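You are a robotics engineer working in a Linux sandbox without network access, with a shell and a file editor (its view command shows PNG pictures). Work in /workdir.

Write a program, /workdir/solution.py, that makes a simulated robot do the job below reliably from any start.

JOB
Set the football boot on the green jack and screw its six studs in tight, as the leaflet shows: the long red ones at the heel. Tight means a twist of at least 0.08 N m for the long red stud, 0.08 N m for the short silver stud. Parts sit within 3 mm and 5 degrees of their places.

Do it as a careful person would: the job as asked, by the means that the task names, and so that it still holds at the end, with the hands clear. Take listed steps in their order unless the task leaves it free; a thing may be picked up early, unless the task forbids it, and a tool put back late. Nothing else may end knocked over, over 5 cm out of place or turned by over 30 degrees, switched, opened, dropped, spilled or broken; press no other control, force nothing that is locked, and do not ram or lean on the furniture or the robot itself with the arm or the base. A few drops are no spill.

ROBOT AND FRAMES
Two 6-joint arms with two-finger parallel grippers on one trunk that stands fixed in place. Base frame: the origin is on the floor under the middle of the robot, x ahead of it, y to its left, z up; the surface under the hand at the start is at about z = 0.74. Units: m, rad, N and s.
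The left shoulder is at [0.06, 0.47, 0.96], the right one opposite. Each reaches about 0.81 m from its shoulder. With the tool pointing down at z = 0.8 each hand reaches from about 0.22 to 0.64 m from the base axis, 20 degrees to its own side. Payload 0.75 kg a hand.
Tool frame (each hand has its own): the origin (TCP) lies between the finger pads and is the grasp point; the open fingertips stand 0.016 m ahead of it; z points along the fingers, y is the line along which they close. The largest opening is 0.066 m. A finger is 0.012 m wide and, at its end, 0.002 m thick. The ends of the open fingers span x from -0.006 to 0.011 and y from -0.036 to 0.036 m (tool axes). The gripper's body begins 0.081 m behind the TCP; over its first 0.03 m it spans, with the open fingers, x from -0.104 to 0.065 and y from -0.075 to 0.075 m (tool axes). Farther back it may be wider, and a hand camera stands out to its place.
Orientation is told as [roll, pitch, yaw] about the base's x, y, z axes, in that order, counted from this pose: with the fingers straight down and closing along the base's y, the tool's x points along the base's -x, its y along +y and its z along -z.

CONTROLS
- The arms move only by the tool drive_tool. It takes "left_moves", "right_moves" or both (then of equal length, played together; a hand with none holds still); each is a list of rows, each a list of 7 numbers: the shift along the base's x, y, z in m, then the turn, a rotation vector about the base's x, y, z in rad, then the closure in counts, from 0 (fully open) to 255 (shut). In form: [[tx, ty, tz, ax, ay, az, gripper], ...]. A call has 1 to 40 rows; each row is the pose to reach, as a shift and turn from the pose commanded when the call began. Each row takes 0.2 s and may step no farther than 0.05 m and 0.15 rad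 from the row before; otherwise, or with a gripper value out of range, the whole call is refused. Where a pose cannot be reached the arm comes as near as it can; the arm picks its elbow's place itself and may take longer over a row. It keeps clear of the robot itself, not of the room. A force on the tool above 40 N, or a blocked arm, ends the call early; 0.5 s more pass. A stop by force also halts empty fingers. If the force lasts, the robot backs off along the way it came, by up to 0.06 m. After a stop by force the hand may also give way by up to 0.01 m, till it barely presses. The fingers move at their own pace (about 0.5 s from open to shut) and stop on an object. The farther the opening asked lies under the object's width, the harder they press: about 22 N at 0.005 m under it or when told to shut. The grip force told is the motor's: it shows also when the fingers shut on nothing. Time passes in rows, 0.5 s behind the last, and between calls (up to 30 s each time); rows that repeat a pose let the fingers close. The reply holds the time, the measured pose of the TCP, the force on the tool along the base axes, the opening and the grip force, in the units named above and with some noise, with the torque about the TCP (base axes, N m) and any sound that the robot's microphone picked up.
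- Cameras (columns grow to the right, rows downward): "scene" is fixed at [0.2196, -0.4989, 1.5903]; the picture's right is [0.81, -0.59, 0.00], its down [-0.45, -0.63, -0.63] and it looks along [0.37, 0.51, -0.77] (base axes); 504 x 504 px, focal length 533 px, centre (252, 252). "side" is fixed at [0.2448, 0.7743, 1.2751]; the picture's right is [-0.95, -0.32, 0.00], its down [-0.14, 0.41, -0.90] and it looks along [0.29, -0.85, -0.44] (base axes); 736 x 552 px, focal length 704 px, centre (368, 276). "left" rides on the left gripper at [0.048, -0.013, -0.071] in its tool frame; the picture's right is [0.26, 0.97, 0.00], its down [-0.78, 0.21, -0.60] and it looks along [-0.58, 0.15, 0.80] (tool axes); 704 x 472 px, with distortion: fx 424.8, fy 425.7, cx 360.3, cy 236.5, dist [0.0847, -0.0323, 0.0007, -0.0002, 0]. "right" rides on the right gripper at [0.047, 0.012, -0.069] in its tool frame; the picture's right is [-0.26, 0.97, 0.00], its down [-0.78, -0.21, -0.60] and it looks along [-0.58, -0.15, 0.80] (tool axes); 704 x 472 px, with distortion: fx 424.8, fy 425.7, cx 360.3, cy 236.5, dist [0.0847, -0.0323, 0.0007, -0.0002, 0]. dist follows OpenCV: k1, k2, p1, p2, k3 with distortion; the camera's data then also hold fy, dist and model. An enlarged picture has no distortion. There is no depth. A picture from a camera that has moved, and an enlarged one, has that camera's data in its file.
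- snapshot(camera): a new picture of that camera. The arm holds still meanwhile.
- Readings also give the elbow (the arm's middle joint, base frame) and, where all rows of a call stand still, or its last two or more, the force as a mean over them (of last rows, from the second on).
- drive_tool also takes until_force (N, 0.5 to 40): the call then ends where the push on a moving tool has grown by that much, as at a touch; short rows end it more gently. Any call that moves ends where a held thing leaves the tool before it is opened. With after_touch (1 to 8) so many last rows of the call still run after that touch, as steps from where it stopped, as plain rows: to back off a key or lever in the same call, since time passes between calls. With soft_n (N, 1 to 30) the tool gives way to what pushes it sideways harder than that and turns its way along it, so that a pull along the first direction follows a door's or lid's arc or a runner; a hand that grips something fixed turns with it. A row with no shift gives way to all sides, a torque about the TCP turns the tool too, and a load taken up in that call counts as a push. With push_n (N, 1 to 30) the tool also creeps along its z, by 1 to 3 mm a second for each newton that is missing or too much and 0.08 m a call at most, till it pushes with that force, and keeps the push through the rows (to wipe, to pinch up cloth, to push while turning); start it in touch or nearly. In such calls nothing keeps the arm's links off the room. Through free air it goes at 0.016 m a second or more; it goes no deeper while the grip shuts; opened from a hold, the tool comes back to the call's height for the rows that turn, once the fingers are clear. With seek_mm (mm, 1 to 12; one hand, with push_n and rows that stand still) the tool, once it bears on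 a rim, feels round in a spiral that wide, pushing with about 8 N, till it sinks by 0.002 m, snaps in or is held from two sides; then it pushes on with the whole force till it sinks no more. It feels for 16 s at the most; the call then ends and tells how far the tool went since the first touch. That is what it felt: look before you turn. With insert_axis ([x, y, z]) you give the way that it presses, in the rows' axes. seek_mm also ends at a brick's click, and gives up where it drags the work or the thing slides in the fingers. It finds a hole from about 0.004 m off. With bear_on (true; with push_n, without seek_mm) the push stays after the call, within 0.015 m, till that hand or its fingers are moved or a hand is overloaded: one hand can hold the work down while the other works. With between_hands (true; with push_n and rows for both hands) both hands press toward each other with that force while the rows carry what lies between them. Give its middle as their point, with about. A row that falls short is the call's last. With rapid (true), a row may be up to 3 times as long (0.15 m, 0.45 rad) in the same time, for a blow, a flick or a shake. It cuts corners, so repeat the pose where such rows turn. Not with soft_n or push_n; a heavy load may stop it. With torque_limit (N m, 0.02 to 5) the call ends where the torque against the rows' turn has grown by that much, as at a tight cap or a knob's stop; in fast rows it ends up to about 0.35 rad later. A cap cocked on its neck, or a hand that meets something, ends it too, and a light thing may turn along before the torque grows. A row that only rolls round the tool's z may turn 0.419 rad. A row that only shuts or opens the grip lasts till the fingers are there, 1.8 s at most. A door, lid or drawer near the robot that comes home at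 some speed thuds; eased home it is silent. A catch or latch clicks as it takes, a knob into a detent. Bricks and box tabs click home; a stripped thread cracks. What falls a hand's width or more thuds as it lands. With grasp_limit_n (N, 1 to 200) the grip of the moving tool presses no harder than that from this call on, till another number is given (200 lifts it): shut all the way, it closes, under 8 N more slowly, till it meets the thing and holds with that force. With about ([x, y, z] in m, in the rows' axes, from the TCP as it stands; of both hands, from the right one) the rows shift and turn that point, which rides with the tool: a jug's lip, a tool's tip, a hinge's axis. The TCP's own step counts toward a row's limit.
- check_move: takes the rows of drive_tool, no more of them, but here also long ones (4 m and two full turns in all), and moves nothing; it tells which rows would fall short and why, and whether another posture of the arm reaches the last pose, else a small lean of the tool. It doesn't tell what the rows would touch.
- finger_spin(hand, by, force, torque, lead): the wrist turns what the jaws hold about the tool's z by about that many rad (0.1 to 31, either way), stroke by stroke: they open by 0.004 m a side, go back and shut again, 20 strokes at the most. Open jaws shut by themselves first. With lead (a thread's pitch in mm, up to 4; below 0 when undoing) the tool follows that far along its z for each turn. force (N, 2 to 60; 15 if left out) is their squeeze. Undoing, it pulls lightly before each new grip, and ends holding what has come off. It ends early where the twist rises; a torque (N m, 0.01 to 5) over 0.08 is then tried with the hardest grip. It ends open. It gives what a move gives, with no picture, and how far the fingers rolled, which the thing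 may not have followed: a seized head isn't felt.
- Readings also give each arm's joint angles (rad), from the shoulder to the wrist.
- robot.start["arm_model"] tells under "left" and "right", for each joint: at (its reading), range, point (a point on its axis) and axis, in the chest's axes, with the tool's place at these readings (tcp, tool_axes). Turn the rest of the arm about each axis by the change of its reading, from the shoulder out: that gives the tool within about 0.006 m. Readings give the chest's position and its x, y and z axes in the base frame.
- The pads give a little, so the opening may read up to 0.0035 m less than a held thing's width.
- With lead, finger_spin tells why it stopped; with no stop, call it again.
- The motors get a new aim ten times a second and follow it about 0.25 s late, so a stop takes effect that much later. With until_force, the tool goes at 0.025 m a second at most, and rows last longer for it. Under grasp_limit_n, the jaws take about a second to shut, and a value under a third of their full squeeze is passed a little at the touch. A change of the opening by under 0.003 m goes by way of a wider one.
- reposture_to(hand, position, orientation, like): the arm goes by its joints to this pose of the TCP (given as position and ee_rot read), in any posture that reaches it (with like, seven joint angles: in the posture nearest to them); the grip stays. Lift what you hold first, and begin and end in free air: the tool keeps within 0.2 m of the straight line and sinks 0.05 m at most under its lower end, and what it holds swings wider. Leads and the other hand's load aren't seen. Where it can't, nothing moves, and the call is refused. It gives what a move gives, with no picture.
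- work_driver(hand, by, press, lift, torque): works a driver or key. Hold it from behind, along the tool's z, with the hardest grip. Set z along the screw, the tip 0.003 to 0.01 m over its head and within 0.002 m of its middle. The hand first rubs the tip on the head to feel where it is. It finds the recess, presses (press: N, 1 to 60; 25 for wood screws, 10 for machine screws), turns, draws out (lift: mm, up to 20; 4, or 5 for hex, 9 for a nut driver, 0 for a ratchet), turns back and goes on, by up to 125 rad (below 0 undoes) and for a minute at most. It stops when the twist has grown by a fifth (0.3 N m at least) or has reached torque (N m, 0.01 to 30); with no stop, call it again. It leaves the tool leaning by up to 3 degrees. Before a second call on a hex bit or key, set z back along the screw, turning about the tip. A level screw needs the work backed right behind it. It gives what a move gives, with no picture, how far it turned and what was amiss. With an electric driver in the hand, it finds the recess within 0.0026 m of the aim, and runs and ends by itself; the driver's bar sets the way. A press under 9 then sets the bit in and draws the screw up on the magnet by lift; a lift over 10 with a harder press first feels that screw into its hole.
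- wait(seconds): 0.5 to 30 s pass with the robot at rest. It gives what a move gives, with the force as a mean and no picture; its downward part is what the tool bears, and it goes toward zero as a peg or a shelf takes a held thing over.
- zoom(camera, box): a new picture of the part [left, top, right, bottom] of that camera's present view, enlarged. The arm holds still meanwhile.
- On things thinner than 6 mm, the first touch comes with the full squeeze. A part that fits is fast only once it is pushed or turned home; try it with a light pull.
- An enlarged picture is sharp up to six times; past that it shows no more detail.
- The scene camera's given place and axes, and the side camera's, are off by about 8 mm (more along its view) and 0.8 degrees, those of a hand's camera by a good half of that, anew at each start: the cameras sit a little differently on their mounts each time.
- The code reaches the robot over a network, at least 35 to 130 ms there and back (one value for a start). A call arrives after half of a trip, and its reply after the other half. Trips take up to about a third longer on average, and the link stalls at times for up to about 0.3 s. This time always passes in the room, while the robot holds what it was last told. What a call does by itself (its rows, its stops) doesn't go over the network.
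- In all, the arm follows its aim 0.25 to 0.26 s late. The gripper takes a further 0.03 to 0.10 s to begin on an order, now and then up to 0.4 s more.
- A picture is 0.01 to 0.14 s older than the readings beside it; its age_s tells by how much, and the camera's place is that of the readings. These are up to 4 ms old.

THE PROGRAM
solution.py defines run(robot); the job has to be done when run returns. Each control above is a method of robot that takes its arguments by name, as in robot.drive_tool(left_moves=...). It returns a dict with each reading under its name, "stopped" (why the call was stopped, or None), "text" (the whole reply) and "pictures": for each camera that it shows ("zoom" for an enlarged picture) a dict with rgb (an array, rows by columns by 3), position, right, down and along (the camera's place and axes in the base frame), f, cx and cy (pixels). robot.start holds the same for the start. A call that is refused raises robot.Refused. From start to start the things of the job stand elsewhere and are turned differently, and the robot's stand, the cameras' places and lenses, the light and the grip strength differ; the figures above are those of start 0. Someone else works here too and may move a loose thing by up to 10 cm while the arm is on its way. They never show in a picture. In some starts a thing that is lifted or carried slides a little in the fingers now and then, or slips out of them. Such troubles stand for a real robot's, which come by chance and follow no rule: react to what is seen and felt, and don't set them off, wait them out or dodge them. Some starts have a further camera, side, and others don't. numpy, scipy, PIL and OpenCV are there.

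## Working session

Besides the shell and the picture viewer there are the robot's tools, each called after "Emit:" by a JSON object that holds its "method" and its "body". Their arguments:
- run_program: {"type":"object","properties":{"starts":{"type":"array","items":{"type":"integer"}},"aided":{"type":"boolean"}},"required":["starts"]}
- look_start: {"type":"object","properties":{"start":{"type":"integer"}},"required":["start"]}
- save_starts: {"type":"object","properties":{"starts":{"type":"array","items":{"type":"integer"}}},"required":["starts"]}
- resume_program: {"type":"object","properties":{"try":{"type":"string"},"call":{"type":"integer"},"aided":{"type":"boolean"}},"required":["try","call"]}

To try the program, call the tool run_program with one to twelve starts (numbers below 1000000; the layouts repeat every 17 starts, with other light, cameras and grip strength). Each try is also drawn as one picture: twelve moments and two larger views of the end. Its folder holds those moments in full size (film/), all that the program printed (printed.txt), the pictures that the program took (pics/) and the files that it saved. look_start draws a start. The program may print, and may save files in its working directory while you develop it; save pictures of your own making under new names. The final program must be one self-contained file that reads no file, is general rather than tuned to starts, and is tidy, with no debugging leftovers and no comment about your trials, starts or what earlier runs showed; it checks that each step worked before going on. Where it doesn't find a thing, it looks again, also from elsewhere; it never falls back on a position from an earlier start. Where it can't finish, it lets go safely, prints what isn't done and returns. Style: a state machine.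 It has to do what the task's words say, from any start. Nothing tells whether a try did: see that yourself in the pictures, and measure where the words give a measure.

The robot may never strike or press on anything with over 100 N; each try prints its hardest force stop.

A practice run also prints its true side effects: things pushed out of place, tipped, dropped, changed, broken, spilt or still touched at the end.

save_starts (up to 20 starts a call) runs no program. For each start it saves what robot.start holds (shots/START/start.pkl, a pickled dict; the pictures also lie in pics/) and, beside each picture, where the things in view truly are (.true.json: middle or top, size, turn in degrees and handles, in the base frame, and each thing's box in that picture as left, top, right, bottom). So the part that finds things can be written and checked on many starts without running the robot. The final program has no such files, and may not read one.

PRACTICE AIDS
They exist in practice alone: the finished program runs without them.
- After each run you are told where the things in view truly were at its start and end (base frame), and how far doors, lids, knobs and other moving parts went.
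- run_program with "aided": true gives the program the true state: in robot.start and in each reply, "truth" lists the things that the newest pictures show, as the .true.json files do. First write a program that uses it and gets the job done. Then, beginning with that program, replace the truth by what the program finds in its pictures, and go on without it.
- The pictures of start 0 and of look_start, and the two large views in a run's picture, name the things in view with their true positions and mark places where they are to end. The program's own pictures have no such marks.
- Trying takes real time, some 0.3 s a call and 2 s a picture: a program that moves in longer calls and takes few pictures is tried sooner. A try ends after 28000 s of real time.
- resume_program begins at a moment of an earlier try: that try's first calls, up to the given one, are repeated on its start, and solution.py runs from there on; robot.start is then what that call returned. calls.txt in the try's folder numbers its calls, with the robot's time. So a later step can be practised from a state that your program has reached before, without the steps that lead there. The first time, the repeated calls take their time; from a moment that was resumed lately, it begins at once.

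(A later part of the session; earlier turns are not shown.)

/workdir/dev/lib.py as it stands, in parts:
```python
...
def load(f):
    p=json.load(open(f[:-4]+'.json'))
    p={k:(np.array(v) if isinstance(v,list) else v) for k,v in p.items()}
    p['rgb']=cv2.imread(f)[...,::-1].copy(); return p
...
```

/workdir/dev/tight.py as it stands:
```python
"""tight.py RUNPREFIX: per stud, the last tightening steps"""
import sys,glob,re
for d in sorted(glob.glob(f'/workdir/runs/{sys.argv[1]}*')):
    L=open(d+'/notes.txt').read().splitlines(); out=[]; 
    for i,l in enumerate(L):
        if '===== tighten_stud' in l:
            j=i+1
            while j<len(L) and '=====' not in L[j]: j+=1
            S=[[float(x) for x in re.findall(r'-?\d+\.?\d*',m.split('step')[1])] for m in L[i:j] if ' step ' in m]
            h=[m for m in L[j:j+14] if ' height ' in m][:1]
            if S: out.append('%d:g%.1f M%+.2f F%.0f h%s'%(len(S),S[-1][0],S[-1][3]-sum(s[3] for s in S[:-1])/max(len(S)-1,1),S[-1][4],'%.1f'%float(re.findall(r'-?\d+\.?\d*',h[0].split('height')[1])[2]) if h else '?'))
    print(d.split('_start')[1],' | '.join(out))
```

Emit:
{"method": "run_program", "body": {"starts": [5,39,37,40,43,34,45,48,49,50,53,55], "aided": true}}

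```text
start 5: the program ran to its end; ended at 3048 s after 1293 calls; force stops 0; side effects: none; picture: runs/046_start5/film.png
truly, at the start (base frame, m): football boot middle [0.602, 0.336, 0.816], turned -164.0 degrees; long red stud middle [0.455, -0.283, 0.767], turned -124.0 degrees; long red stud middle [0.552, -0.228, 0.767], turned -124.0 degrees; short silver stud middle [0.511, -0.2, 0.764], turned -124.0 degrees; short silver stud middle [0.483, -0.242, 0.764], turned -124.0 degrees; short silver stud middle [0.525, -0.269, 0.764], turned -124.0 degrees; short silver stud middle [0.497, -0.311, 0.764], turned -124.0 degrees; stud block middle [0.504, -0.255, 0.75], turned -124.0 degrees
truly, at the end (base frame, m): football boot middle [0.61, 0.031, 0.844], turned 180.0 degrees; long red stud middle [0.59, 0.117, 0.904], turned 176.0 degrees; long red stud middle [0.631, 0.117, 0.904], turned 178.0 degrees; short silver stud middle [0.583, -0.046, 0.902], turned 128.0 degrees; short silver stud middle [0.586, 0.004, 0.902], turned 123.0 degrees; short silver stud middle [0.631, -0.046, 0.902], turned 118.0 degrees; short silver stud middle [0.636, 0.003, 0.902], turned 120.0 degrees; stud block middle [0.504, -0.255, 0.75], turned -124.0 degrees; carrying board middle [0.603, 0.336, 0.787], turned -164.0 degrees
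inspect_boot: the boot has rolled on the jack
Done: the boot is on the jack, with six tight studs.

start 39: the program ran to its end; ended at 2923 s after 1269 calls; force stops 0; side effects: none; picture: runs/046_start39/film.png
truly, at the start (base frame, m): football boot middle [0.602, 0.336, 0.816], turned -164.0 degrees; long red stud middle [0.455, -0.283, 0.767], turned -124.0 degrees; long red stud middle [0.552, -0.228, 0.767], turned -124.0 degrees; short silver stud middle [0.511, -0.2, 0.764], turned -124.0 degrees; short silver stud middle [0.483, -0.242, 0.764], turned -124.0 degrees; short silver stud middle [0.524, -0.27, 0.764], turned -124.0 degrees; short silver stud middle [0.497, -0.311, 0.764], turned -124.0 degrees; carrying board middle [0.602, 0.336, 0.787], turned -164.0 degrees; stud block middle [0.504, -0.256, 0.75], turned -124.0 degrees
truly, at the end (base frame, m): football boot middle [0.61, 0.03, 0.844], turned 180.0 degrees; long red stud middle [0.59, 0.117, 0.904], turned 175.0 degrees; long red stud middle [0.631, 0.117, 0.904], turned 179.0 degrees; short silver stud middle [0.584, -0.046, 0.902], turned 128.0 degrees; short silver stud middle [0.586, 0.003, 0.902], turned 124.0 degrees; short silver stud middle [0.632, -0.047, 0.902], turned 119.0 degrees; short silver stud middle [0.636, 0.003, 0.902], turned 121.0 degrees; stud block middle [0.502, -0.255, 0.75], turned -124.0 degrees; carrying board middle [0.603, 0.336, 0.787], turned -164.0 degrees
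inspect_boot: the boot has rolled on the jack
Done: the boot is on the jack, with six tight studs.

start 37: the program ran to its end; ended at 2838 s after 1216 calls; force stops 0; side effects: none; picture: runs/046_start37/film.png
truly, at the start (base frame, m): football boot middle [0.534, 0.265, 0.816], turned -147.0 degrees; long red stud middle [0.44, -0.292, 0.767], turned -111.0 degrees; long red stud middle [0.522, -0.216, 0.767], turned -111.0 degrees; short silver stud middle [0.475, -0.198, 0.764], turned -111.0 degrees; short silver stud middle [0.458, -0.245, 0.764], turned -111.0 degrees; short silver stud middle [0.504, -0.263, 0.764], turned -111.0 degrees; short silver stud middle [0.487, -0.31, 0.764], turned -111.0 degrees; stud block middle [0.481, -0.254, 0.75], turned -111.0 degrees; carrying board middle [0.534, 0.265, 0.787], turned -147.0 degrees
truly, at the end (base frame, m): football boot middle [0.56, -0.02, 0.844], turned 180.0 degrees; long red stud middle [0.54, 0.067, 0.904], turned 110.0 degrees; long red stud middle [0.581, 0.067, 0.904], turned 172.0 degrees; short silver stud middle [0.581, -0.097, 0.902], turned 125.0 degrees; short silver stud middle [0.533, -0.096, 0.902], turned 126.0 degrees; short silver stud middle [0.536, -0.047, 0.902], turned 131.0 degrees; short silver stud middle [0.586, -0.047, 0.902], turned 128.0 degrees; stud block middle [0.479, -0.254, 0.75], turned -111.0 degrees; carrying board middle [0.534, 0.265, 0.787], turned -148.0 degrees
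inspect_boot: the boot has rolled on the jack
inspect_boot: the boot has rolled on the jack
Done: the boot is on the jack, with six tight studs.

start 40: the program ran to its end; ended at 2769 s after 1223 calls; force stops 0; side effects: none; picture: runs/046_start40/film.png
truly, at the start (base frame, m): football boot middle [0.453, 0.211, 0.816], turned 150.0 degrees; long red stud middle [0.406, -0.302, 0.767], turned -83.0 degrees; long red stud middle [0.444, -0.197, 0.767], turned -83.0 degrees; short silver stud middle [0.395, -0.203, 0.764], turned -83.0 degrees; short silver stud middle [0.4, -0.253, 0.764], turned -83.0 degrees; short silver stud middle [0.45, -0.247, 0.764], turned -83.0 degrees; short silver stud middle [0.456, -0.297, 0.764], turned -83.0 degrees; stud block middle [0.425, -0.25, 0.75], turned -83.0 degrees; carrying board middle [0.453, 0.211, 0.787], turned 150.0 degrees; leaflet middle [0.762, -0.067, 0.873], turned -96.0 degrees
truly, at the end (base frame, m): football boot middle [0.56, -0.02, 0.844], turned 179.0 degrees; long red stud middle [0.582, 0.067, 0.904], turned -128.0 degrees; long red stud middle [0.541, 0.067, 0.905], turned 171.0 degrees; short silver stud middle [0.534, -0.096, 0.902], turned 127.0 degrees; short silver stud middle [0.582, -0.097, 0.902], turned -176.0 degrees; short silver stud middle [0.536, -0.047, 0.902], turned 131.0 degrees; short silver stud middle [0.586, -0.047, 0.902], turned -172.0 degrees; stud block middle [0.423, -0.25, 0.75], turned -83.0 degrees; carrying board middle [0.453, 0.211, 0.787], turned 150.0 degrees
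look_round: the right camera does not show its fingers
feel_for_pin: the pin does not enter the last
inspect_boot: the boot has rolled on the jack
Done: the boot is on the jack, with six tight studs.

start 43: the program ran to its end; ended at 2892 s after 1232 calls; force stops 0; side effects: none; picture: runs/046_start43/film.png
truly, at the start (base frame, m): football boot middle [0.533, 0.267, 0.816], turned 169.0 degrees; long red stud middle [0.512, -0.346, 0.767], turned -90.0 degrees; long red stud middle [0.563, -0.246, 0.767], turned -90.0 degrees; short silver stud middle [0.513, -0.246, 0.764], turned -90.0 degrees; short silver stud middle [0.512, -0.296, 0.764], turned -90.0 degrees; short silver stud middle [0.562, -0.296, 0.764], turned -90.0 degrees; short silver stud middle [0.562, -0.346, 0.764], turned -90.0 degrees; stud block middle [0.537, -0.296, 0.75], turned -90.0 degrees
truly, at the end (base frame, m): football boot middle [0.56, -0.02, 0.844], turned 180.0 degrees; long red stud middle [0.581, 0.067, 0.904], turned -127.0 degrees; long red stud middle [0.54, 0.067, 0.904], turned 170.0 degrees; short silver stud middle [0.582, -0.097, 0.902], turned -175.0 degrees; short silver stud middle [0.536, -0.047, 0.902], turned -170.0 degrees; short silver stud middle [0.534, -0.096, 0.902], turned -172.0 degrees; short silver stud middle [0.586, -0.047, 0.902], turned -172.0 degrees; stud block middle [0.537, -0.296, 0.75], turned -90.0 degrees; carrying board middle [0.534, 0.266, 0.787], turned 169.0 degrees
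check_stud: the stud does not show down on its socket
inspect_boot: the boot has rolled on the jack
inspect_boot: the boot has rolled on the jack
Done: the boot is on the jack, with six tight studs.

start 34: the program ran to its end; ended at 2801 s after 1188 calls; force stops 0; side effects: none; picture: runs/046_start34/film.png
truly, at the start (base frame, m): football boot middle [0.568, 0.277, 0.816], turned -147.0 degrees; long red stud middle [0.53, -0.338, 0.767], turned -119.0 degrees; long red stud middle [0.622, -0.274, 0.767], turned -119.0 degrees; short silver stud middle [0.579, -0.25, 0.764], turned -119.0 degrees; short silver stud middle [0.554, -0.294, 0.764], turned -119.0 degrees; short silver stud middle [0.598, -0.318, 0.764], turned -119.0 degrees; short silver stud middle [0.574, -0.362, 0.764], turned -119.0 degrees; stud block middle [0.576, -0.306, 0.75], turned -119.0 degrees; carrying board middle [0.568, 0.277, 0.787], turned -147.0 degrees
truly, at the end (base frame, m): football boot middle [0.56, -0.02, 0.844], turned 180.0 degrees; long red stud middle [0.54, 0.067, 0.904], turned 111.0 degrees; long red stud middle [0.581, 0.067, 0.904], turned 172.0 degrees; short silver stud middle [0.581, -0.097, 0.902], turned 126.0 degrees; short silver stud middle [0.533, -0.096, 0.902], turned 129.0 degrees; short silver stud middle [0.536, -0.047, 0.902], turned 132.0 degrees; short silver stud middle [0.586, -0.047, 0.902], turned 128.0 degrees; stud block middle [0.576, -0.306, 0.75], turned -118.0 degrees; carrying board middle [0.569, 0.277, 0.787], turned -147.0 degrees
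Done: the boot is on the jack, with six tight studs.

start 45: the program ran to its end; ended at 2911 s after 1227 calls; force stops 0; side effects: none; picture: runs/046_start45/film.png
truly, at the start (base frame, m): football boot middle [0.478, 0.232, 0.816], turned 164.0 degrees; long red stud middle [0.533, -0.376, 0.767], turned -80.0 degrees; long red stud middle [0.565, -0.269, 0.767], turned -80.0 degrees; short silver stud middle [0.516, -0.278, 0.764], turned -80.0 degrees; short silver stud middle [0.524, -0.327, 0.764], turned -80.0 degrees; short silver stud middle [0.574, -0.318, 0.764], turned -80.0 degrees; short silver stud middle [0.583, -0.367, 0.764], turned -80.0 degrees; carrying board middle [0.478, 0.231, 0.787], turned 164.0 degrees; stud block middle [0.549, -0.322, 0.75], turned -80.0 degrees
truly, at the end (base frame, m): football boot middle [0.56, -0.019, 0.844], turned 180.0 degrees; long red stud middle [0.581, 0.067, 0.904], turned -128.0 degrees; long red stud middle [0.54, 0.067, 0.904], turned 170.0 degrees; short silver stud middle [0.536, -0.046, 0.902], turned -169.0 degrees; short silver stud middle [0.581, -0.096, 0.902], turned -175.0 degrees; short silver stud middle [0.533, -0.096, 0.902], turned -172.0 degrees; short silver stud middle [0.586, -0.047, 0.902], turned -172.0 degrees; carrying board middle [0.478, 0.231, 0.787], turned 164.0 degrees; stud block middle [0.549, -0.322, 0.75], turned -80.0 degrees
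check_stud: the stud is not seen in its socket
inspect_boot: the boot has rolled on the jack
Done: the boot is on the jack, with six tight studs.

start 48: the program ran to its end; ended at 2760 s after 1220 calls; force stops 0; side effects: none; picture: runs/046_start48/film.png
truly, at the start (base frame, m): football boot middle [0.464, 0.262, 0.816], turned 172.0 degrees; long red stud middle [0.44, -0.232, 0.767], turned -62.0 degrees; long red stud middle [0.439, -0.12, 0.767], turned -62.0 degrees; short silver stud middle [0.394, -0.143, 0.764], turned -62.0 degrees; short silver stud middle [0.417, -0.188, 0.764], turned -62.0 degrees; short silver stud middle [0.462, -0.164, 0.764], turned -62.0 degrees; short silver stud middle [0.485, -0.209, 0.764], turned -62.0 degrees; stud block middle [0.439, -0.176, 0.75], turned -62.0 degrees; carrying board middle [0.465, 0.262, 0.787], turned 172.0 degrees
truly, at the end (base frame, m): football boot middle [0.559, -0.019, 0.844], turned 180.0 degrees; long red stud middle [0.58, 0.067, 0.904], turned -128.0 degrees; long red stud middle [0.539, 0.067, 0.904], turned 170.0 degrees; short silver stud middle [0.582, -0.096, 0.902], turned -174.0 degrees; short silver stud middle [0.536, -0.047, 0.902], turned -169.0 degrees; short silver stud middle [0.534, -0.096, 0.902], turned -173.0 degrees; short silver stud middle [0.586, -0.047, 0.902], turned -172.0 degrees; carrying board middle [0.465, 0.262, 0.787], turned 172.0 degrees; stud block middle [0.439, -0.176, 0.75], turned -62.0 degrees
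feel_for_pin: the pin does not enter the last
feel_for_pin: the pin does not enter the last
feel_for_pin: the pin does not enter the last
Done: the boot is on the jack, with six tight studs.

start 49: the program ran to its end; ended at 2905 s after 1207 calls; force stops 0; side effects: none; picture: runs/046_start49/film.png
truly, at the start (base frame, m): football boot middle [0.615, 0.268, 0.816], turned 175.0 degrees; long red stud middle [0.501, -0.367, 0.767], turned -118.0 degrees; long red stud middle [0.591, -0.302, 0.767], turned -118.0 degrees; short silver stud middle [0.547, -0.279, 0.764], turned -118.0 degrees; short silver stud middle [0.524, -0.323, 0.764], turned -118.0 degrees; short silver stud middle [0.568, -0.346, 0.764], turned -118.0 degrees; short silver stud middle [0.545, -0.391, 0.764], turned -118.0 degrees; stud block middle [0.546, -0.335, 0.75], turned -118.0 degrees
truly, at the end (base frame, m): football boot middle [0.56, -0.019, 0.844], turned 180.0 degrees; long red stud middle [0.54, 0.067, 0.904], turned 110.0 degrees; long red stud middle [0.581, 0.067, 0.904], turned 172.0 degrees; short silver stud middle [0.582, -0.096, 0.902], turned 125.0 degrees; short silver stud middle [0.534, -0.096, 0.902], turned 128.0 degrees; short silver stud middle [0.536, -0.047, 0.902], turned 131.0 degrees; short silver stud middle [0.586, -0.047, 0.902], turned 130.0 degrees; stud block middle [0.546, -0.335, 0.75], turned -118.0 degrees; carrying board middle [0.612, 0.269, 0.787], turned 177.0 degrees
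inspect_boot: the boot has rolled on the jack
inspect_boot: the boot has rolled on the jack
Done: the boot is on the jack, with six tight studs.

start 50: the program ran to its end; ended at 2895 s after 1241 calls; force stops 0; side effects: none; picture: runs/046_start50/film.png
truly, at the start (base frame, m): football boot middle [0.499, 0.256, 0.816], turned 146.0 degrees; long red stud middle [0.576, -0.362, 0.767], turned -64.0 degrees; long red stud middle [0.577, -0.251, 0.767], turned -64.0 degrees; short silver stud middle [0.532, -0.272, 0.764], turned -64.0 degrees; short silver stud middle [0.554, -0.317, 0.764], turned -64.0 degrees; short silver stud middle [0.599, -0.296, 0.764], turned -64.0 degrees; short silver stud middle [0.621, -0.341, 0.764], turned -64.0 degrees; carrying board middle [0.499, 0.256, 0.787], turned 146.0 degrees; stud block middle [0.577, -0.306, 0.75], turned -64.0 degrees
truly, at the end (base frame, m): football boot middle [0.56, -0.019, 0.844], turned 180.0 degrees; long red stud middle [0.581, 0.067, 0.904], turned -127.0 degrees; long red stud middle [0.54, 0.067, 0.904], turned 170.0 degrees; short silver stud middle [0.536, -0.047, 0.902], turned -170.0 degrees; short silver stud middle [0.581, -0.096, 0.902], turned -174.0 degrees; short silver stud middle [0.533, -0.096, 0.902], turned -173.0 degrees; short silver stud middle [0.586, -0.047, 0.902], turned -171.0 degrees; carrying board middle [0.499, 0.255, 0.787], turned 146.0 degrees; stud block middle [0.572, -0.307, 0.75], turned -65.0 degrees
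inspect_boot: the boot has rolled on the jack
reach_for_stud: the stud is no longer where it was
reach_for_stud: the stud is no longer where it was
Done: the boot is on the jack, with six tight studs.

start 53: the program ran to its end; ended at 2973 s after 1231 calls; force stops 0; side effects: none; picture: runs/046_start53/film.png
truly, at the start (base frame, m): football boot middle [0.444, 0.176, 0.816], turned 165.0 degrees; long red stud middle [0.5, -0.333, 0.767], turned -65.0 degrees; long red stud middle [0.503, -0.221, 0.767], turned -65.0 degrees; short silver stud middle [0.458, -0.242, 0.764], turned -65.0 degrees; short silver stud middle [0.479, -0.288, 0.764], turned -65.0 degrees; short silver stud middle [0.524, -0.267, 0.764], turned -65.0 degrees; short silver stud middle [0.545, -0.312, 0.764], turned -65.0 degrees; stud block middle [0.501, -0.277, 0.75], turned -65.0 degrees; carrying board middle [0.445, 0.176, 0.787], turned 165.0 degrees
truly, at the end (base frame, m): football boot middle [0.559, -0.02, 0.844], turned 180.0 degrees; long red stud middle [0.539, 0.067, 0.904], turned 170.0 degrees; long red stud middle [0.58, 0.067, 0.904], turned -127.0 degrees; short silver stud middle [0.536, -0.047, 0.902], turned -168.0 degrees; short silver stud middle [0.581, -0.097, 0.902], turned -174.0 degrees; short silver stud middle [0.533, -0.096, 0.902], turned -172.0 degrees; short silver stud middle [0.586, -0.047, 0.902], turned -171.0 degrees; stud block middle [0.498, -0.278, 0.75], turned -64.0 degrees; carrying board middle [0.445, 0.176, 0.787], turned 165.0 degrees
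inspect_boot: the boot has rolled on the jack
inspect_boot: the boot has rolled on the jack
Done: the boot is on the jack, with six tight studs.

start 55: the program ran to its end; ended at 2921 s after 1245 calls; force stops 0; side effects: none; picture: runs/046_start55/film.png
truly, at the start (base frame, m): football boot middle [0.538, 0.283, 0.816], turned -146.0 degrees; long red stud middle [0.427, -0.353, 0.767], turned -116.0 degrees; long red stud middle [0.516, -0.285, 0.767], turned -116.0 degrees; short silver stud middle [0.471, -0.263, 0.764], turned -116.0 degrees; short silver stud middle [0.449, -0.308, 0.764], turned -116.0 degrees; short silver stud middle [0.494, -0.33, 0.764], turned -116.0 degrees; short silver stud middle [0.472, -0.375, 0.764], turned -116.0 degrees; stud block middle [0.472, -0.319, 0.75], turned -116.0 degrees
truly, at the end (base frame, m): football boot middle [0.56, -0.02, 0.844], turned 180.0 degrees; long red stud middle [0.54, 0.067, 0.904], turned 109.0 degrees; long red stud middle [0.581, 0.067, 0.904], turned 171.0 degrees; short silver stud middle [0.533, -0.096, 0.902], turned 127.0 degrees; short silver stud middle [0.581, -0.097, 0.902], turned -175.0 degrees; short silver stud middle [0.536, -0.047, 0.902], turned 130.0 degrees; short silver stud middle [0.586, -0.047, 0.902], turned 128.0 degrees; stud block middle [0.47, -0.32, 0.75], turned -116.0 degrees; carrying board middle [0.539, 0.283, 0.787], turned -146.0 degrees
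inspect_boot: the boot has rolled on the jack
inspect_boot: the boot has rolled on the jack
Done: the boot is on the jack, with six tight studs.
```

```bash
cd /workdir; cp -r src tmp/src_046
python dev/tight.py 046; python - <<'E'
import pickle,glob,re,collections
C=collections.Counter(); K=collections.Counter()
for d in sorted(glob.glob('runs/04[046]*')):
    for n,k,r in pickle.load(open(d+'/log.pkl','rb')):
        K.update(r.keys())
        for w in re.findall(r'crack|thud|click|sound|heard',r.get('text','')): C[(d[5:],w)]+=1
print(C); print({k:v for k,v in K.items() if v<20000})
print(r.get('text'))
E
```

```text
34 15:g16.1 M+0.08 F23 h0.1 | 15:g16.2 M+0.17 F23 h0.0 | 15:g16.1 M+0.11 F23 h0.0 | 15:g16.1 M+0.20 F23 h0.0 | 15:g16.2 M+0.23 F23 h0.1 | 15:g16.2 M+0.12 F23 h-0.0
37 15:g15.7 M+0.32 F33 h0.0 | 15:g15.5 M+0.31 F33 h-0.1 | 15:g15.6 M+0.23 F33 h0.1 | 15:g15.5 M+0.35 F33 h-0.1 | 15:g15.9 M+0.30 F33 h-0.0 | 15:g15.9 M+0.25 F33 h0.1
39 28:g15.6 M+0.26 F33 h-0.1 | 12:g15.6 M+0.34 F33 h-0.3 | 15:g15.6 M+0.35 F33 h-0.0 | 16:g15.6 M+0.32 F33 h-0.0 | 15:g15.6 M+0.38 F33 h0.0 | 15:g15.6 M+0.31 F32 h0.0
40 15:g16.1 M+0.20 F25 h0.0 | 19:g16.1 M+0.02 F25 h-0.1 | 15:g15.8 M+0.22 F25 h-0.4 | 15:g16.1 M+0.19 F25 h0.0 | 15:g16.1 M+0.28 F25 h0.0 | 11:g16.1 M+0.24 F25 h-0.0
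43 15:g15.6 M+0.16 F29 h-3.1 | 3:g16.0 M+0.22 F29 h0.1 | 11:g15.8 M+0.17 F29 h-0.0 | 11:g15.6 M+0.28 F29 h-0.2 | 15:g15.8 M+0.22 F29 h-0.0 | 11:g16.0 M+0.28 F29 h0.1 | 15:g16.0 M+0.26 F29 h0.0
45 15:g15.9 M+0.28 F33 h0.0 | 15:g15.9 M+0.22 F33 h0.0 | 19:g15.9 M+0.27 F33 h0.0 | 15:g15.9 M+0.29 F33 h? | 3:g15.9 M+0.33 F33 h-0.1 | 15:g15.9 M+0.28 F33 h0.0 | 15:g15.9 M+0.28 F32 h-0.0
48 15:g16.1 M+0.20 F23 h0.1 | 15:g16.1 M+0.19 F23 h0.0 | 15:g16.1 M+0.12 F22 h0.1 | 15:g16.1 M-0.06 F22 h-0.0 | 19:g16.1 M+0.23 F23 h-0.0 | 19:g16.1 M+0.15 F24 h0.1
49 11:g16.0 M+0.28 F32 h0.1 | 15:g16.0 M+0.22 F32 h0.0 | 15:g16.0 M+0.24 F32 h-0.0 | 15:g16.0 M+0.28 F32 h-0.0 | 15:g16.0 M+0.30 F32 h0.0 | 19:g16.0 M+0.23 F32 h0.0
5 32:g15.6 M+0.19 F33 h-0.0 | 16:g15.6 M+0.31 F33 h-0.2 | 15:g15.6 M+0.29 F33 h-0.1 | 16:g15.6 M+0.26 F33 h0.1 | 15:g15.9 M+0.22 F33 h0.0 | 15:g16.1 M+0.29 F33 h0.0
50 15:g16.1 M+0.18 F28 h-0.0 | 15:g15.7 M+0.25 F28 h-0.1 | 19:g15.7 M+0.25 F28 h-0.3 | 15:g15.7 M+0.22 F28 h0.0 | 15:g16.1 M+0.09 F28 h-0.0 | 15:g16.1 M+0.18 F28 h0.1
53 15:g15.7 M+0.27 F34 h0.1 | 19:g15.9 M+0.28 F33 h-0.0 | 19:g15.9 M+0.31 F33 h-0.3 | 15:g15.9 M+0.30 F33 h-0.1 | 15:g15.9 M+0.33 F33 h-0.0 | 19:g15.9 M+0.27 F33 h-0.0
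55 15:g15.6 M+0.30 F29 h0.1 | 15:g15.8 M+0.31 F30 h-0.0 | 19:g16.0 M+0.27 F29 h-0.1 | 15:g16.0 M+0.26 F28 h-0.0 | 15:g16.0 M+0.25 F29 h-0.0 | 15:g16.0 M+0.28 F29 h0.0
Counter()
{'arm_model': 28, "left joints allow a turn about the tool's z of": 8845, 'taken': 1197, "right joints allow a turn about the tool's z of": 16759, '2.82 times; it has an f, cx and cy of its own': 26, '2.71 times; it has an f, cx and cy of its own': 21, '5.09 times; it has an f, cx and cy of its own': 62, '2.69 times; it has an f, cx and cy of its own': 39, '2.67 times; it has an f, cx and cy of its own': 26, '2.62 times; it has an f, cx and cy of its own': 10, '2.64 times; it has an f, cx and cy of its own': 16, '2.66 times; it has an f, cx and cy of its own': 32, '2.79 times; it has an f, cx and cy of its own': 12, '2.70 times; it has an f, cx and cy of its own': 30, '2.68 times; it has an f, cx and cy of its own': 32, '2.63 times; it has an f, cx and cy of its own': 16, '2.75 times; it has an f, cx and cy of its own': 17, '5.13 times; it has an f, cx and cy of its own': 63, '2.61 times; it has an f, cx and cy of its own': 8, '5.05 times; it has an f, cx and cy of its own': 8, '5.06 times; it has an f, cx and cy of its own': 68, '2.98 times; it has an f, cx and cy of its own': 35, '2.92 times; it has an f, cx and cy of its own': 35, '2.88 times; it has an f, cx and cy of its own': 35, '5.10 times; it has an f, cx and cy of its own': 32, '2.87 times; it has an f, cx and cy of its own': 34, '2.86 times; it has an f, cx and cy of its own': 42, '2.85 times; it has an f, cx and cy of its own': 35, '2.74 times; it has an f, cx and cy of its own': 24, '2.65 times; it has an f, cx and cy of its own': 20, '3.00 times; it has an f, cx and cy of its own': 32, '2.93 times; it has an f, cx and cy of its own':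 42, '2.89 times; it has an f, cx and cy of its own': 32, '2.84 times; it has an f, cx and cy of its own': 25, '2.59 times; it has an f, cx and cy of its own': 8, '5.08 times; it has an f, cx and cy of its own': 11, '2.56 times; it has an f, cx and cy of its own': 26, '2.53 times; it has an f, cx and cy of its own': 21, '2.57 times; it has an f, cx and cy of its own': 18, '2.52 times; it has an f, cx and cy of its own': 18, '2.60 times; it has an f, cx and cy of its own': 10, '2.54 times; it has an f, cx and cy of its own': 17, '2.55 times; it has an f, cx and cy of its own': 31, '2.58 times; it has an f, cx and cy of its own': 11, '5.02 times; it has an f, cx and cy of its own': 19, '2.50 times; it has an f, cx and cy of its own': 9, '2.83 times; it has an f, cx and cy of its own': 18, '2.91 times; it has an f, cx and cy of its own': 34, '3.12 times; it has an f, cx and cy of its own': 5, '3.03 times; it has an f, cx and cy of its own': 22, '3.05 times; it has an f, cx and cy of its own': 12, '2.99 times; it has an f, cx and cy of its own': 31, '2.97 times; it has an f, cx and cy of its own': 11, '3.13 times; it has an f, cx and cy of its own': 4, '3.04 times; it has an f, cx and cy of its own': 11, '3.02 times; it has an f, cx and cy of its own': 30, '3.14 times; it has an f, cx and cy of its own': 4, '2.95 times; it has an f, cx and cy of its own': 20, '3.06 times; it has an f, cx and cy of its own': 13, '2.94 times; it has an f, cx and cy of its own': 37, '2.81 times; it has an f, cx and cy of its own': 34, '5.99 times; it has an f, cx and cy of its own': 1, '2.80 times; it has an f, cx and cy of its own': 15, '6.00 times; it has an f, cx and cy of its own': 2, '5.96 times; it has an f, cx and cy of its own': 3, '5.95 times; it has an f, cx and cy of its own': 4, '3.08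 times; it has an f, cx and cy of its own': 11, '2.90 times; it has an f, cx and cy of its own': 7, '3.09 times; it has an f, cx and cy of its own': 7, '2.48 times; it has an f, cx and cy of its own': 15, '2.46 times; it has an f, cx and cy of its own': 4, '2.45 times; it has an f, cx and cy of its own': 9, '2.49 times; it has an f, cx and cy of its own': 6, '2.73 times; it has an f, cx and cy of its own': 20, '2.72 times; it has an f, cx and cy of its own': 19, '2.77 times; it has an f, cx and cy of its own': 13, '2.78 times; it has an f, cx and cy of its own': 18, '2.76 times; it has an f, cx and cy of its own': 17, '5.07 times; it has an f, cx and cy of its own': 15, '3.15 times; it has an f, cx and cy of its own': 3, '3.01 times; it has an f, cx and cy of its own': 11, '3.18 times; it has an f, cx and cy of its own': 1, '2.96 times; it has an f, cx and cy of its own': 19, '3.11 times; it has an f, cx and cy of its own': 7, '5.14 times; it has an f, cx and cy of its own': 6, '4.99 times; it has an f, cx and cy of its own': 17, '2.51 times; it has an f, cx and cy of its own': 13, '2.44 times; it has an f, cx and cy of its own': 3, '2.41 times; it has an f, cx and cy of its own': 1, '2.43 times; it has an f, cx and cy of its own': 3, '5.90 times; it has an f, cx and cy of its own': 1, '5.89 times; it has an f, cx and cy of its own': 1, '5.03 times; it has an f, cx and cy of its own': 11, '5.17 times; it has an f, cx and cy of its own': 8, '3.20 times; it has an f, cx and cy of its own': 2, '3.19 times; it has an f, cx and cy of its own': 3, '3.07 times; it has an f, cx and cy of its own': 8, '3.10 times; it has an f, cx and cy of its own': 5, '3.17 times; it has an f, cx and cy of its own': 3, '3.16 times; it has an f, cx and cy of its own': 1, '6.75 times; it has an f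, cx and cy of its own': 3, '5.85 times; it has an f, cx and cy of its own': 2, '2.47 times; it has an f, cx and cy of its own': 3, '2.37 times; it has an f, cx and cy of its own': 1, '6.68 times; it has an f, cx and cy of its own': 1, '6.87 times; it has an f, cx and cy of its own': 1, '6.80 times; it has an f, cx and cy of its own': 1, '5.00 times; it has an f, cx and cy of its own': 1, '4.96 times; it has an f, cx and cy of its own': 1}
time: 2920.9
left_position: [0.2991, 0.3599, 1.0292]
left_ee_rot: [-0.014, 0.002, 0.031]
left_ft_force: [4.9, -1.7, 1.8]
left_mean force: [5.27, -2.42, 1.2]
left_moment: [-0.1, -0.05, -0.03]
left_finger_gap: 0.0656
left_grasp_force: 0.1
left_joint angles: [0.422, -0.312, 0.0, 1.998, 0.014, 1.452, 0.452]
left_elbow: [0.0282, 0.4842, 1.2639]
right_position: [0.2974, -0.3614, 1.0326]
right_ee_rot: [0.005, 0.014, -0.063]
right_ft_force: [0.0, 0.1, -0.6]
right_mean force: [0.3, 0.03, 0.14]
right_moment: [-0.02, -0.02, 0.01]
right_finger_gap: 0.0258
right_grasp_force: 0.1
right_joint angles: [0.422, -0.312, 0.0, 1.988, 0.01, 1.477, 0.482]
right_elbow: [0.0279, -0.4839, 1.2641]
left joints allow a turn about the tool's z of: [3.491, -2.618]
chest position: [-0.0001, -0.0, 0.9599]
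chest axes: [[1.0, 0.0, 0.0], [0.0, 1.0, 0.0], [0.0, 0.0, 1.0]]
```

```bash
cd /workdir && sed -n '/== watch_boot/,/== check_boot/p' runs/046_start48/notes.txt | grep -Ev "held boot|^[0-9]+ [0-9]+s \[" | sed -E 's/ +/ /g; s/tip in boot.*//; s/([0-9]\.[0-9])[0-9]/\1/g' | cut -c1-170; grep -B6 -A1 SETB runs/046_start50/notes.txt | grep -E "sight|detail|grasp|SETB" | sed -E 's/ +/ /g' | cut -c1-170; grep fingers runs/04[46]*/notes.txt | awk '{printf "%s ", $5}'
```

```text
42 72s ===== watch_boot
44 75s jack right [73] 75 [-0.9 -0.6 0.2 -0.6 2.0 -0.0]
45 75s boot in jack [ 9.3 -9.2 217.1 64.5 29.7 -8.2] hole-pin [ 5.4 -2.1 35.9] 
47 78s boot in jack [ -1.2 -7.1 195.0 67.7 1.1 -1.1] hole-pin [-1.5 0.3 13.4] 
47 78s ===== align_boot
48 80s nudge [-1.5 -0.6 -7.4] step [ 5.9 0. 24.7 0. -27.5 -6.7 ] short [ 1.9 -0.1 12.4 4.0 -6.0 -4.0]
49 82s nudge [-2.4 -0.0 -4.0] step [ 3.0 0. 11.9 0. -7.4 0. ] short [ 2.0 -1.9 16.0 1.3 -10.6 -2.4]
50 84s nudge [-1.9 0.6 -4.1] step [ 1.8 0. 12.0 0. -7.3 0. ] short [ 1.3 1.7 7.9 -0.3 -3.1 0.7]
51 85s nudge [-1.9 0.6 -3.9] step [ 1.6 -0. 11.5 0. -6.5 0. ] short [-0.3 1.4 -0.0 7.0 5.5 0.8 ]
52 85s boot in jack [ -0.7 -5.9 187.8 63.0 16.1 4.6] hole-pin [-2.1 1. 6.7] 
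53 87s nudge [-2.1 -0.0 -0.7] step [1.1 0. 0. 0. 8.0 0. ] short [ 0.2 -1.4 3.3 1.5 -1.0 -3.3]
54 87s boot in jack [ 0.9 -5.7 187.1 61.3 11.0 1.3] hole-pin [-0.2 0.9 6.1 ] 
54 87s ===== feel_for_pin
56 93s boot in jack [ -0.3 -6.2 175.6 -7.9 28.0 33.0] hole-pin [-0.6 -7.1 0.0] 
56 93s SETBACK the pin does not enter the last
56 93s ===== recover_boot
56 93s ===== watch_boot
58 95s jack right [59] 64 [-0.0 0.0 -0.2 -0.7 0.2 0.3]
59 95s boot in jack [ -0.2 -6.4 175.4 -7.5 26.9 34.3] hole-pin [-0.3 -7.2 -0.1] 
59 95s ===== align_boot
60 97s nudge [0. 0. 6.1] step [ -4.5 0. -21.7 0. 28.9 8.2] short [ 2.1 0.5 9.6 3.5 -5.7 0.5 ]
61 99s nudge [-2.5 -0.4 -3.5] step [ 3.6 0. 10.6 0. -7.2 0. ] short [-0.7 0.3 4.9 0.7 4.7 0.9]
62 101s nudge [-2.4 -6.8 -2.3] step [ 15.8 0. 10.1 0. -17.6 -22.8 ] short [-1.2 -0.5 5.1 10.2 -2.0 -8.1]
63 101s boot in jack [ 4.5 1.8 182.4 -4.4 54.2 5.0] hole-pin [-0.8 1.3 6.7] 
63 101s ===== feel_for_pin
65 107s boot in jack [ 3.5 1.4 171.6 -58.5 73.8 38.9] hole-pin [-0.8 -4.8 0.6] 
65 107s SETBACK the pin does not enter the last
65 107s ===== recover_boot
65 107s ===== watch_boot
67 109s jack right [60] 62 [-0.0 -0.2 -0.0 -0.3 -0.4 0.2]
68 109s boot in jack [ 3.8 0.8 171.5 -60.6 72.0 40.2 ] hole-pin [-0.3 -5.6 0.7] 
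68 109s ===== align_boot
69 113s nudge [-0.2 -6.6 5.2] step [-13.7 -0. -11.3 91.8 32.4 -82.0] short [ 0.4 -0.5 4.5 2.9 -1.6 1.3]
70 114s nudge [-1.4 0.2 -1.9 ] step [1. 0. 4.9 0. 0. 0. ] short [ 0.7 0.5 5.2 0.2 -3.6 3.6]
71 116s nudge [-1.1 0.2 -2.2] step [ 0. 0. 5.9 0. -6.6 11.7] short [-0.0 1.1 2.6 3.2 -2.4 1.2]
72 116s boot in jack [ 5.8 2.8 182.6 -12.5 61.7 6.0] hole-pin [-0.2 1.4 7.6] 
72 116s ===== feel_for_pin
74 122s boot in jack [ 4.0 0.4 176.2 -3.7 85.4 15.3] hole-pin [-3.8 -0.0 0.7] 
76 128s boot in jack [ 4.7 1.8 177.0 3.1 105.9 16.3 ] hole-pin [-5.3 2.1 1.1] 
76 128s SETBACK the pin does not enter the last
76 128s ===== recover_boot
76 128s ===== watch_boot
78 130s jack right [67] 67 [ 0.0 0.0 -0.0 -0.2 0.1 -0.3]
79 130s boot in jack [ 4.8 1.9 176.7 3.8 107.1 15.4] hole-pin [-5.4 2.3 0.7] 
79 130s ===== align_boot
80 133s nudge [-5.4 1.2 5.2] step [-24.5 0. -23.1 51.6 76.6 0. ] short [-0.5 0.2 0.8 2.2 4.2 2.1]
81 135s nudge [-0.9 0.0 -1.5] step [0. 0. 3.3 0. 0. 5.0] short [ 0.3 -0.0 3.4 -2.8 -0.3 6.3]
82 136s nudge [-0.8 0.3 -1.6] step [ 0. -0. 4.2 0. 0. 0. ] short [ 0.0 0.2 2.1 2.7 -1.8 2.1]
83 136s boot in jack [ 5.0 -3.2 185.9 38.7 51.8 1. ] hole-pin [-0.5 1.0 6.7] 
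83 136s ===== feel_for_pin
85 142s boot in jack [ 6.6 -4.2 175.0 45.6 62.2 6.1] hole-pin [ 0.3 0.7 -4.6] 
85 142s ===== lower_boot
87 147s boot in jack [ 4.5 -4.4 164.3 53.5 54.3 19.9] hole-pin [ 0.1 1.3 -15.9] 
89 152s boot in jack [ 1.7 -5.6 165.1 64.8 42.8 38.9] hole-pin [ 0.0 1.5 -16.1] 
91 157s boot in jack [ -1.8 -7.3 166.4 79.5 25.8 64. ] hole-pin [ 0.2 1.5 -15.9] 
93 162s boot in jack [ -4.9 -8.9 167.5 93.7 13.3 83.7 ] hole-pin [ -0.0 1.7 -15.8] 
96 169s ===== check_boot
623 1418s SETBACK the boot has rolled on the jack
820 1886s sight block right 4 surprise 6.8 misfit 0.17 [ -0.45 -2.93 0.03 0.03 0.01 -11.97]
820 1886s grasp [1.92 4. 1.48]
823 1894s detail block right score 0.41 surprise 9.0 [ 2.97 -1.77]
823 1894s SETBACK the stud is no longer where it was
831 1919s sight block right 4 surprise 4.7 misfit 0.11 [-0.94 -2.09 0.02 0.04 0.04 -6.56]
831 1919s grasp [1.92 4. 1.48]
834 1926s detail block right score 0.42 surprise 9.4 [ 2.99 -2.02]
834 1926s SETBACK the stud is no longer where it was
48 48 48 48 48 48 48 48 48 48 48 48 48 48 48 48 48 48 48 48 48 48 48 48 48 48 48 22 right 48 48 48 48 48 48 48 48 48 48 48 48 48 48 48 48 48 48 
```

```bash
cd /workdir && ls && wc -l src/*.py
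```

```text
build.py
dev
pics
runs
shots
solution.py
src
start0
tmp
  156 src/a_head.py
  320 src/b_arm.py
  528 src/c_see.py
  211 src/d_look.py
  684 src/e_job.py
 1899 total
```

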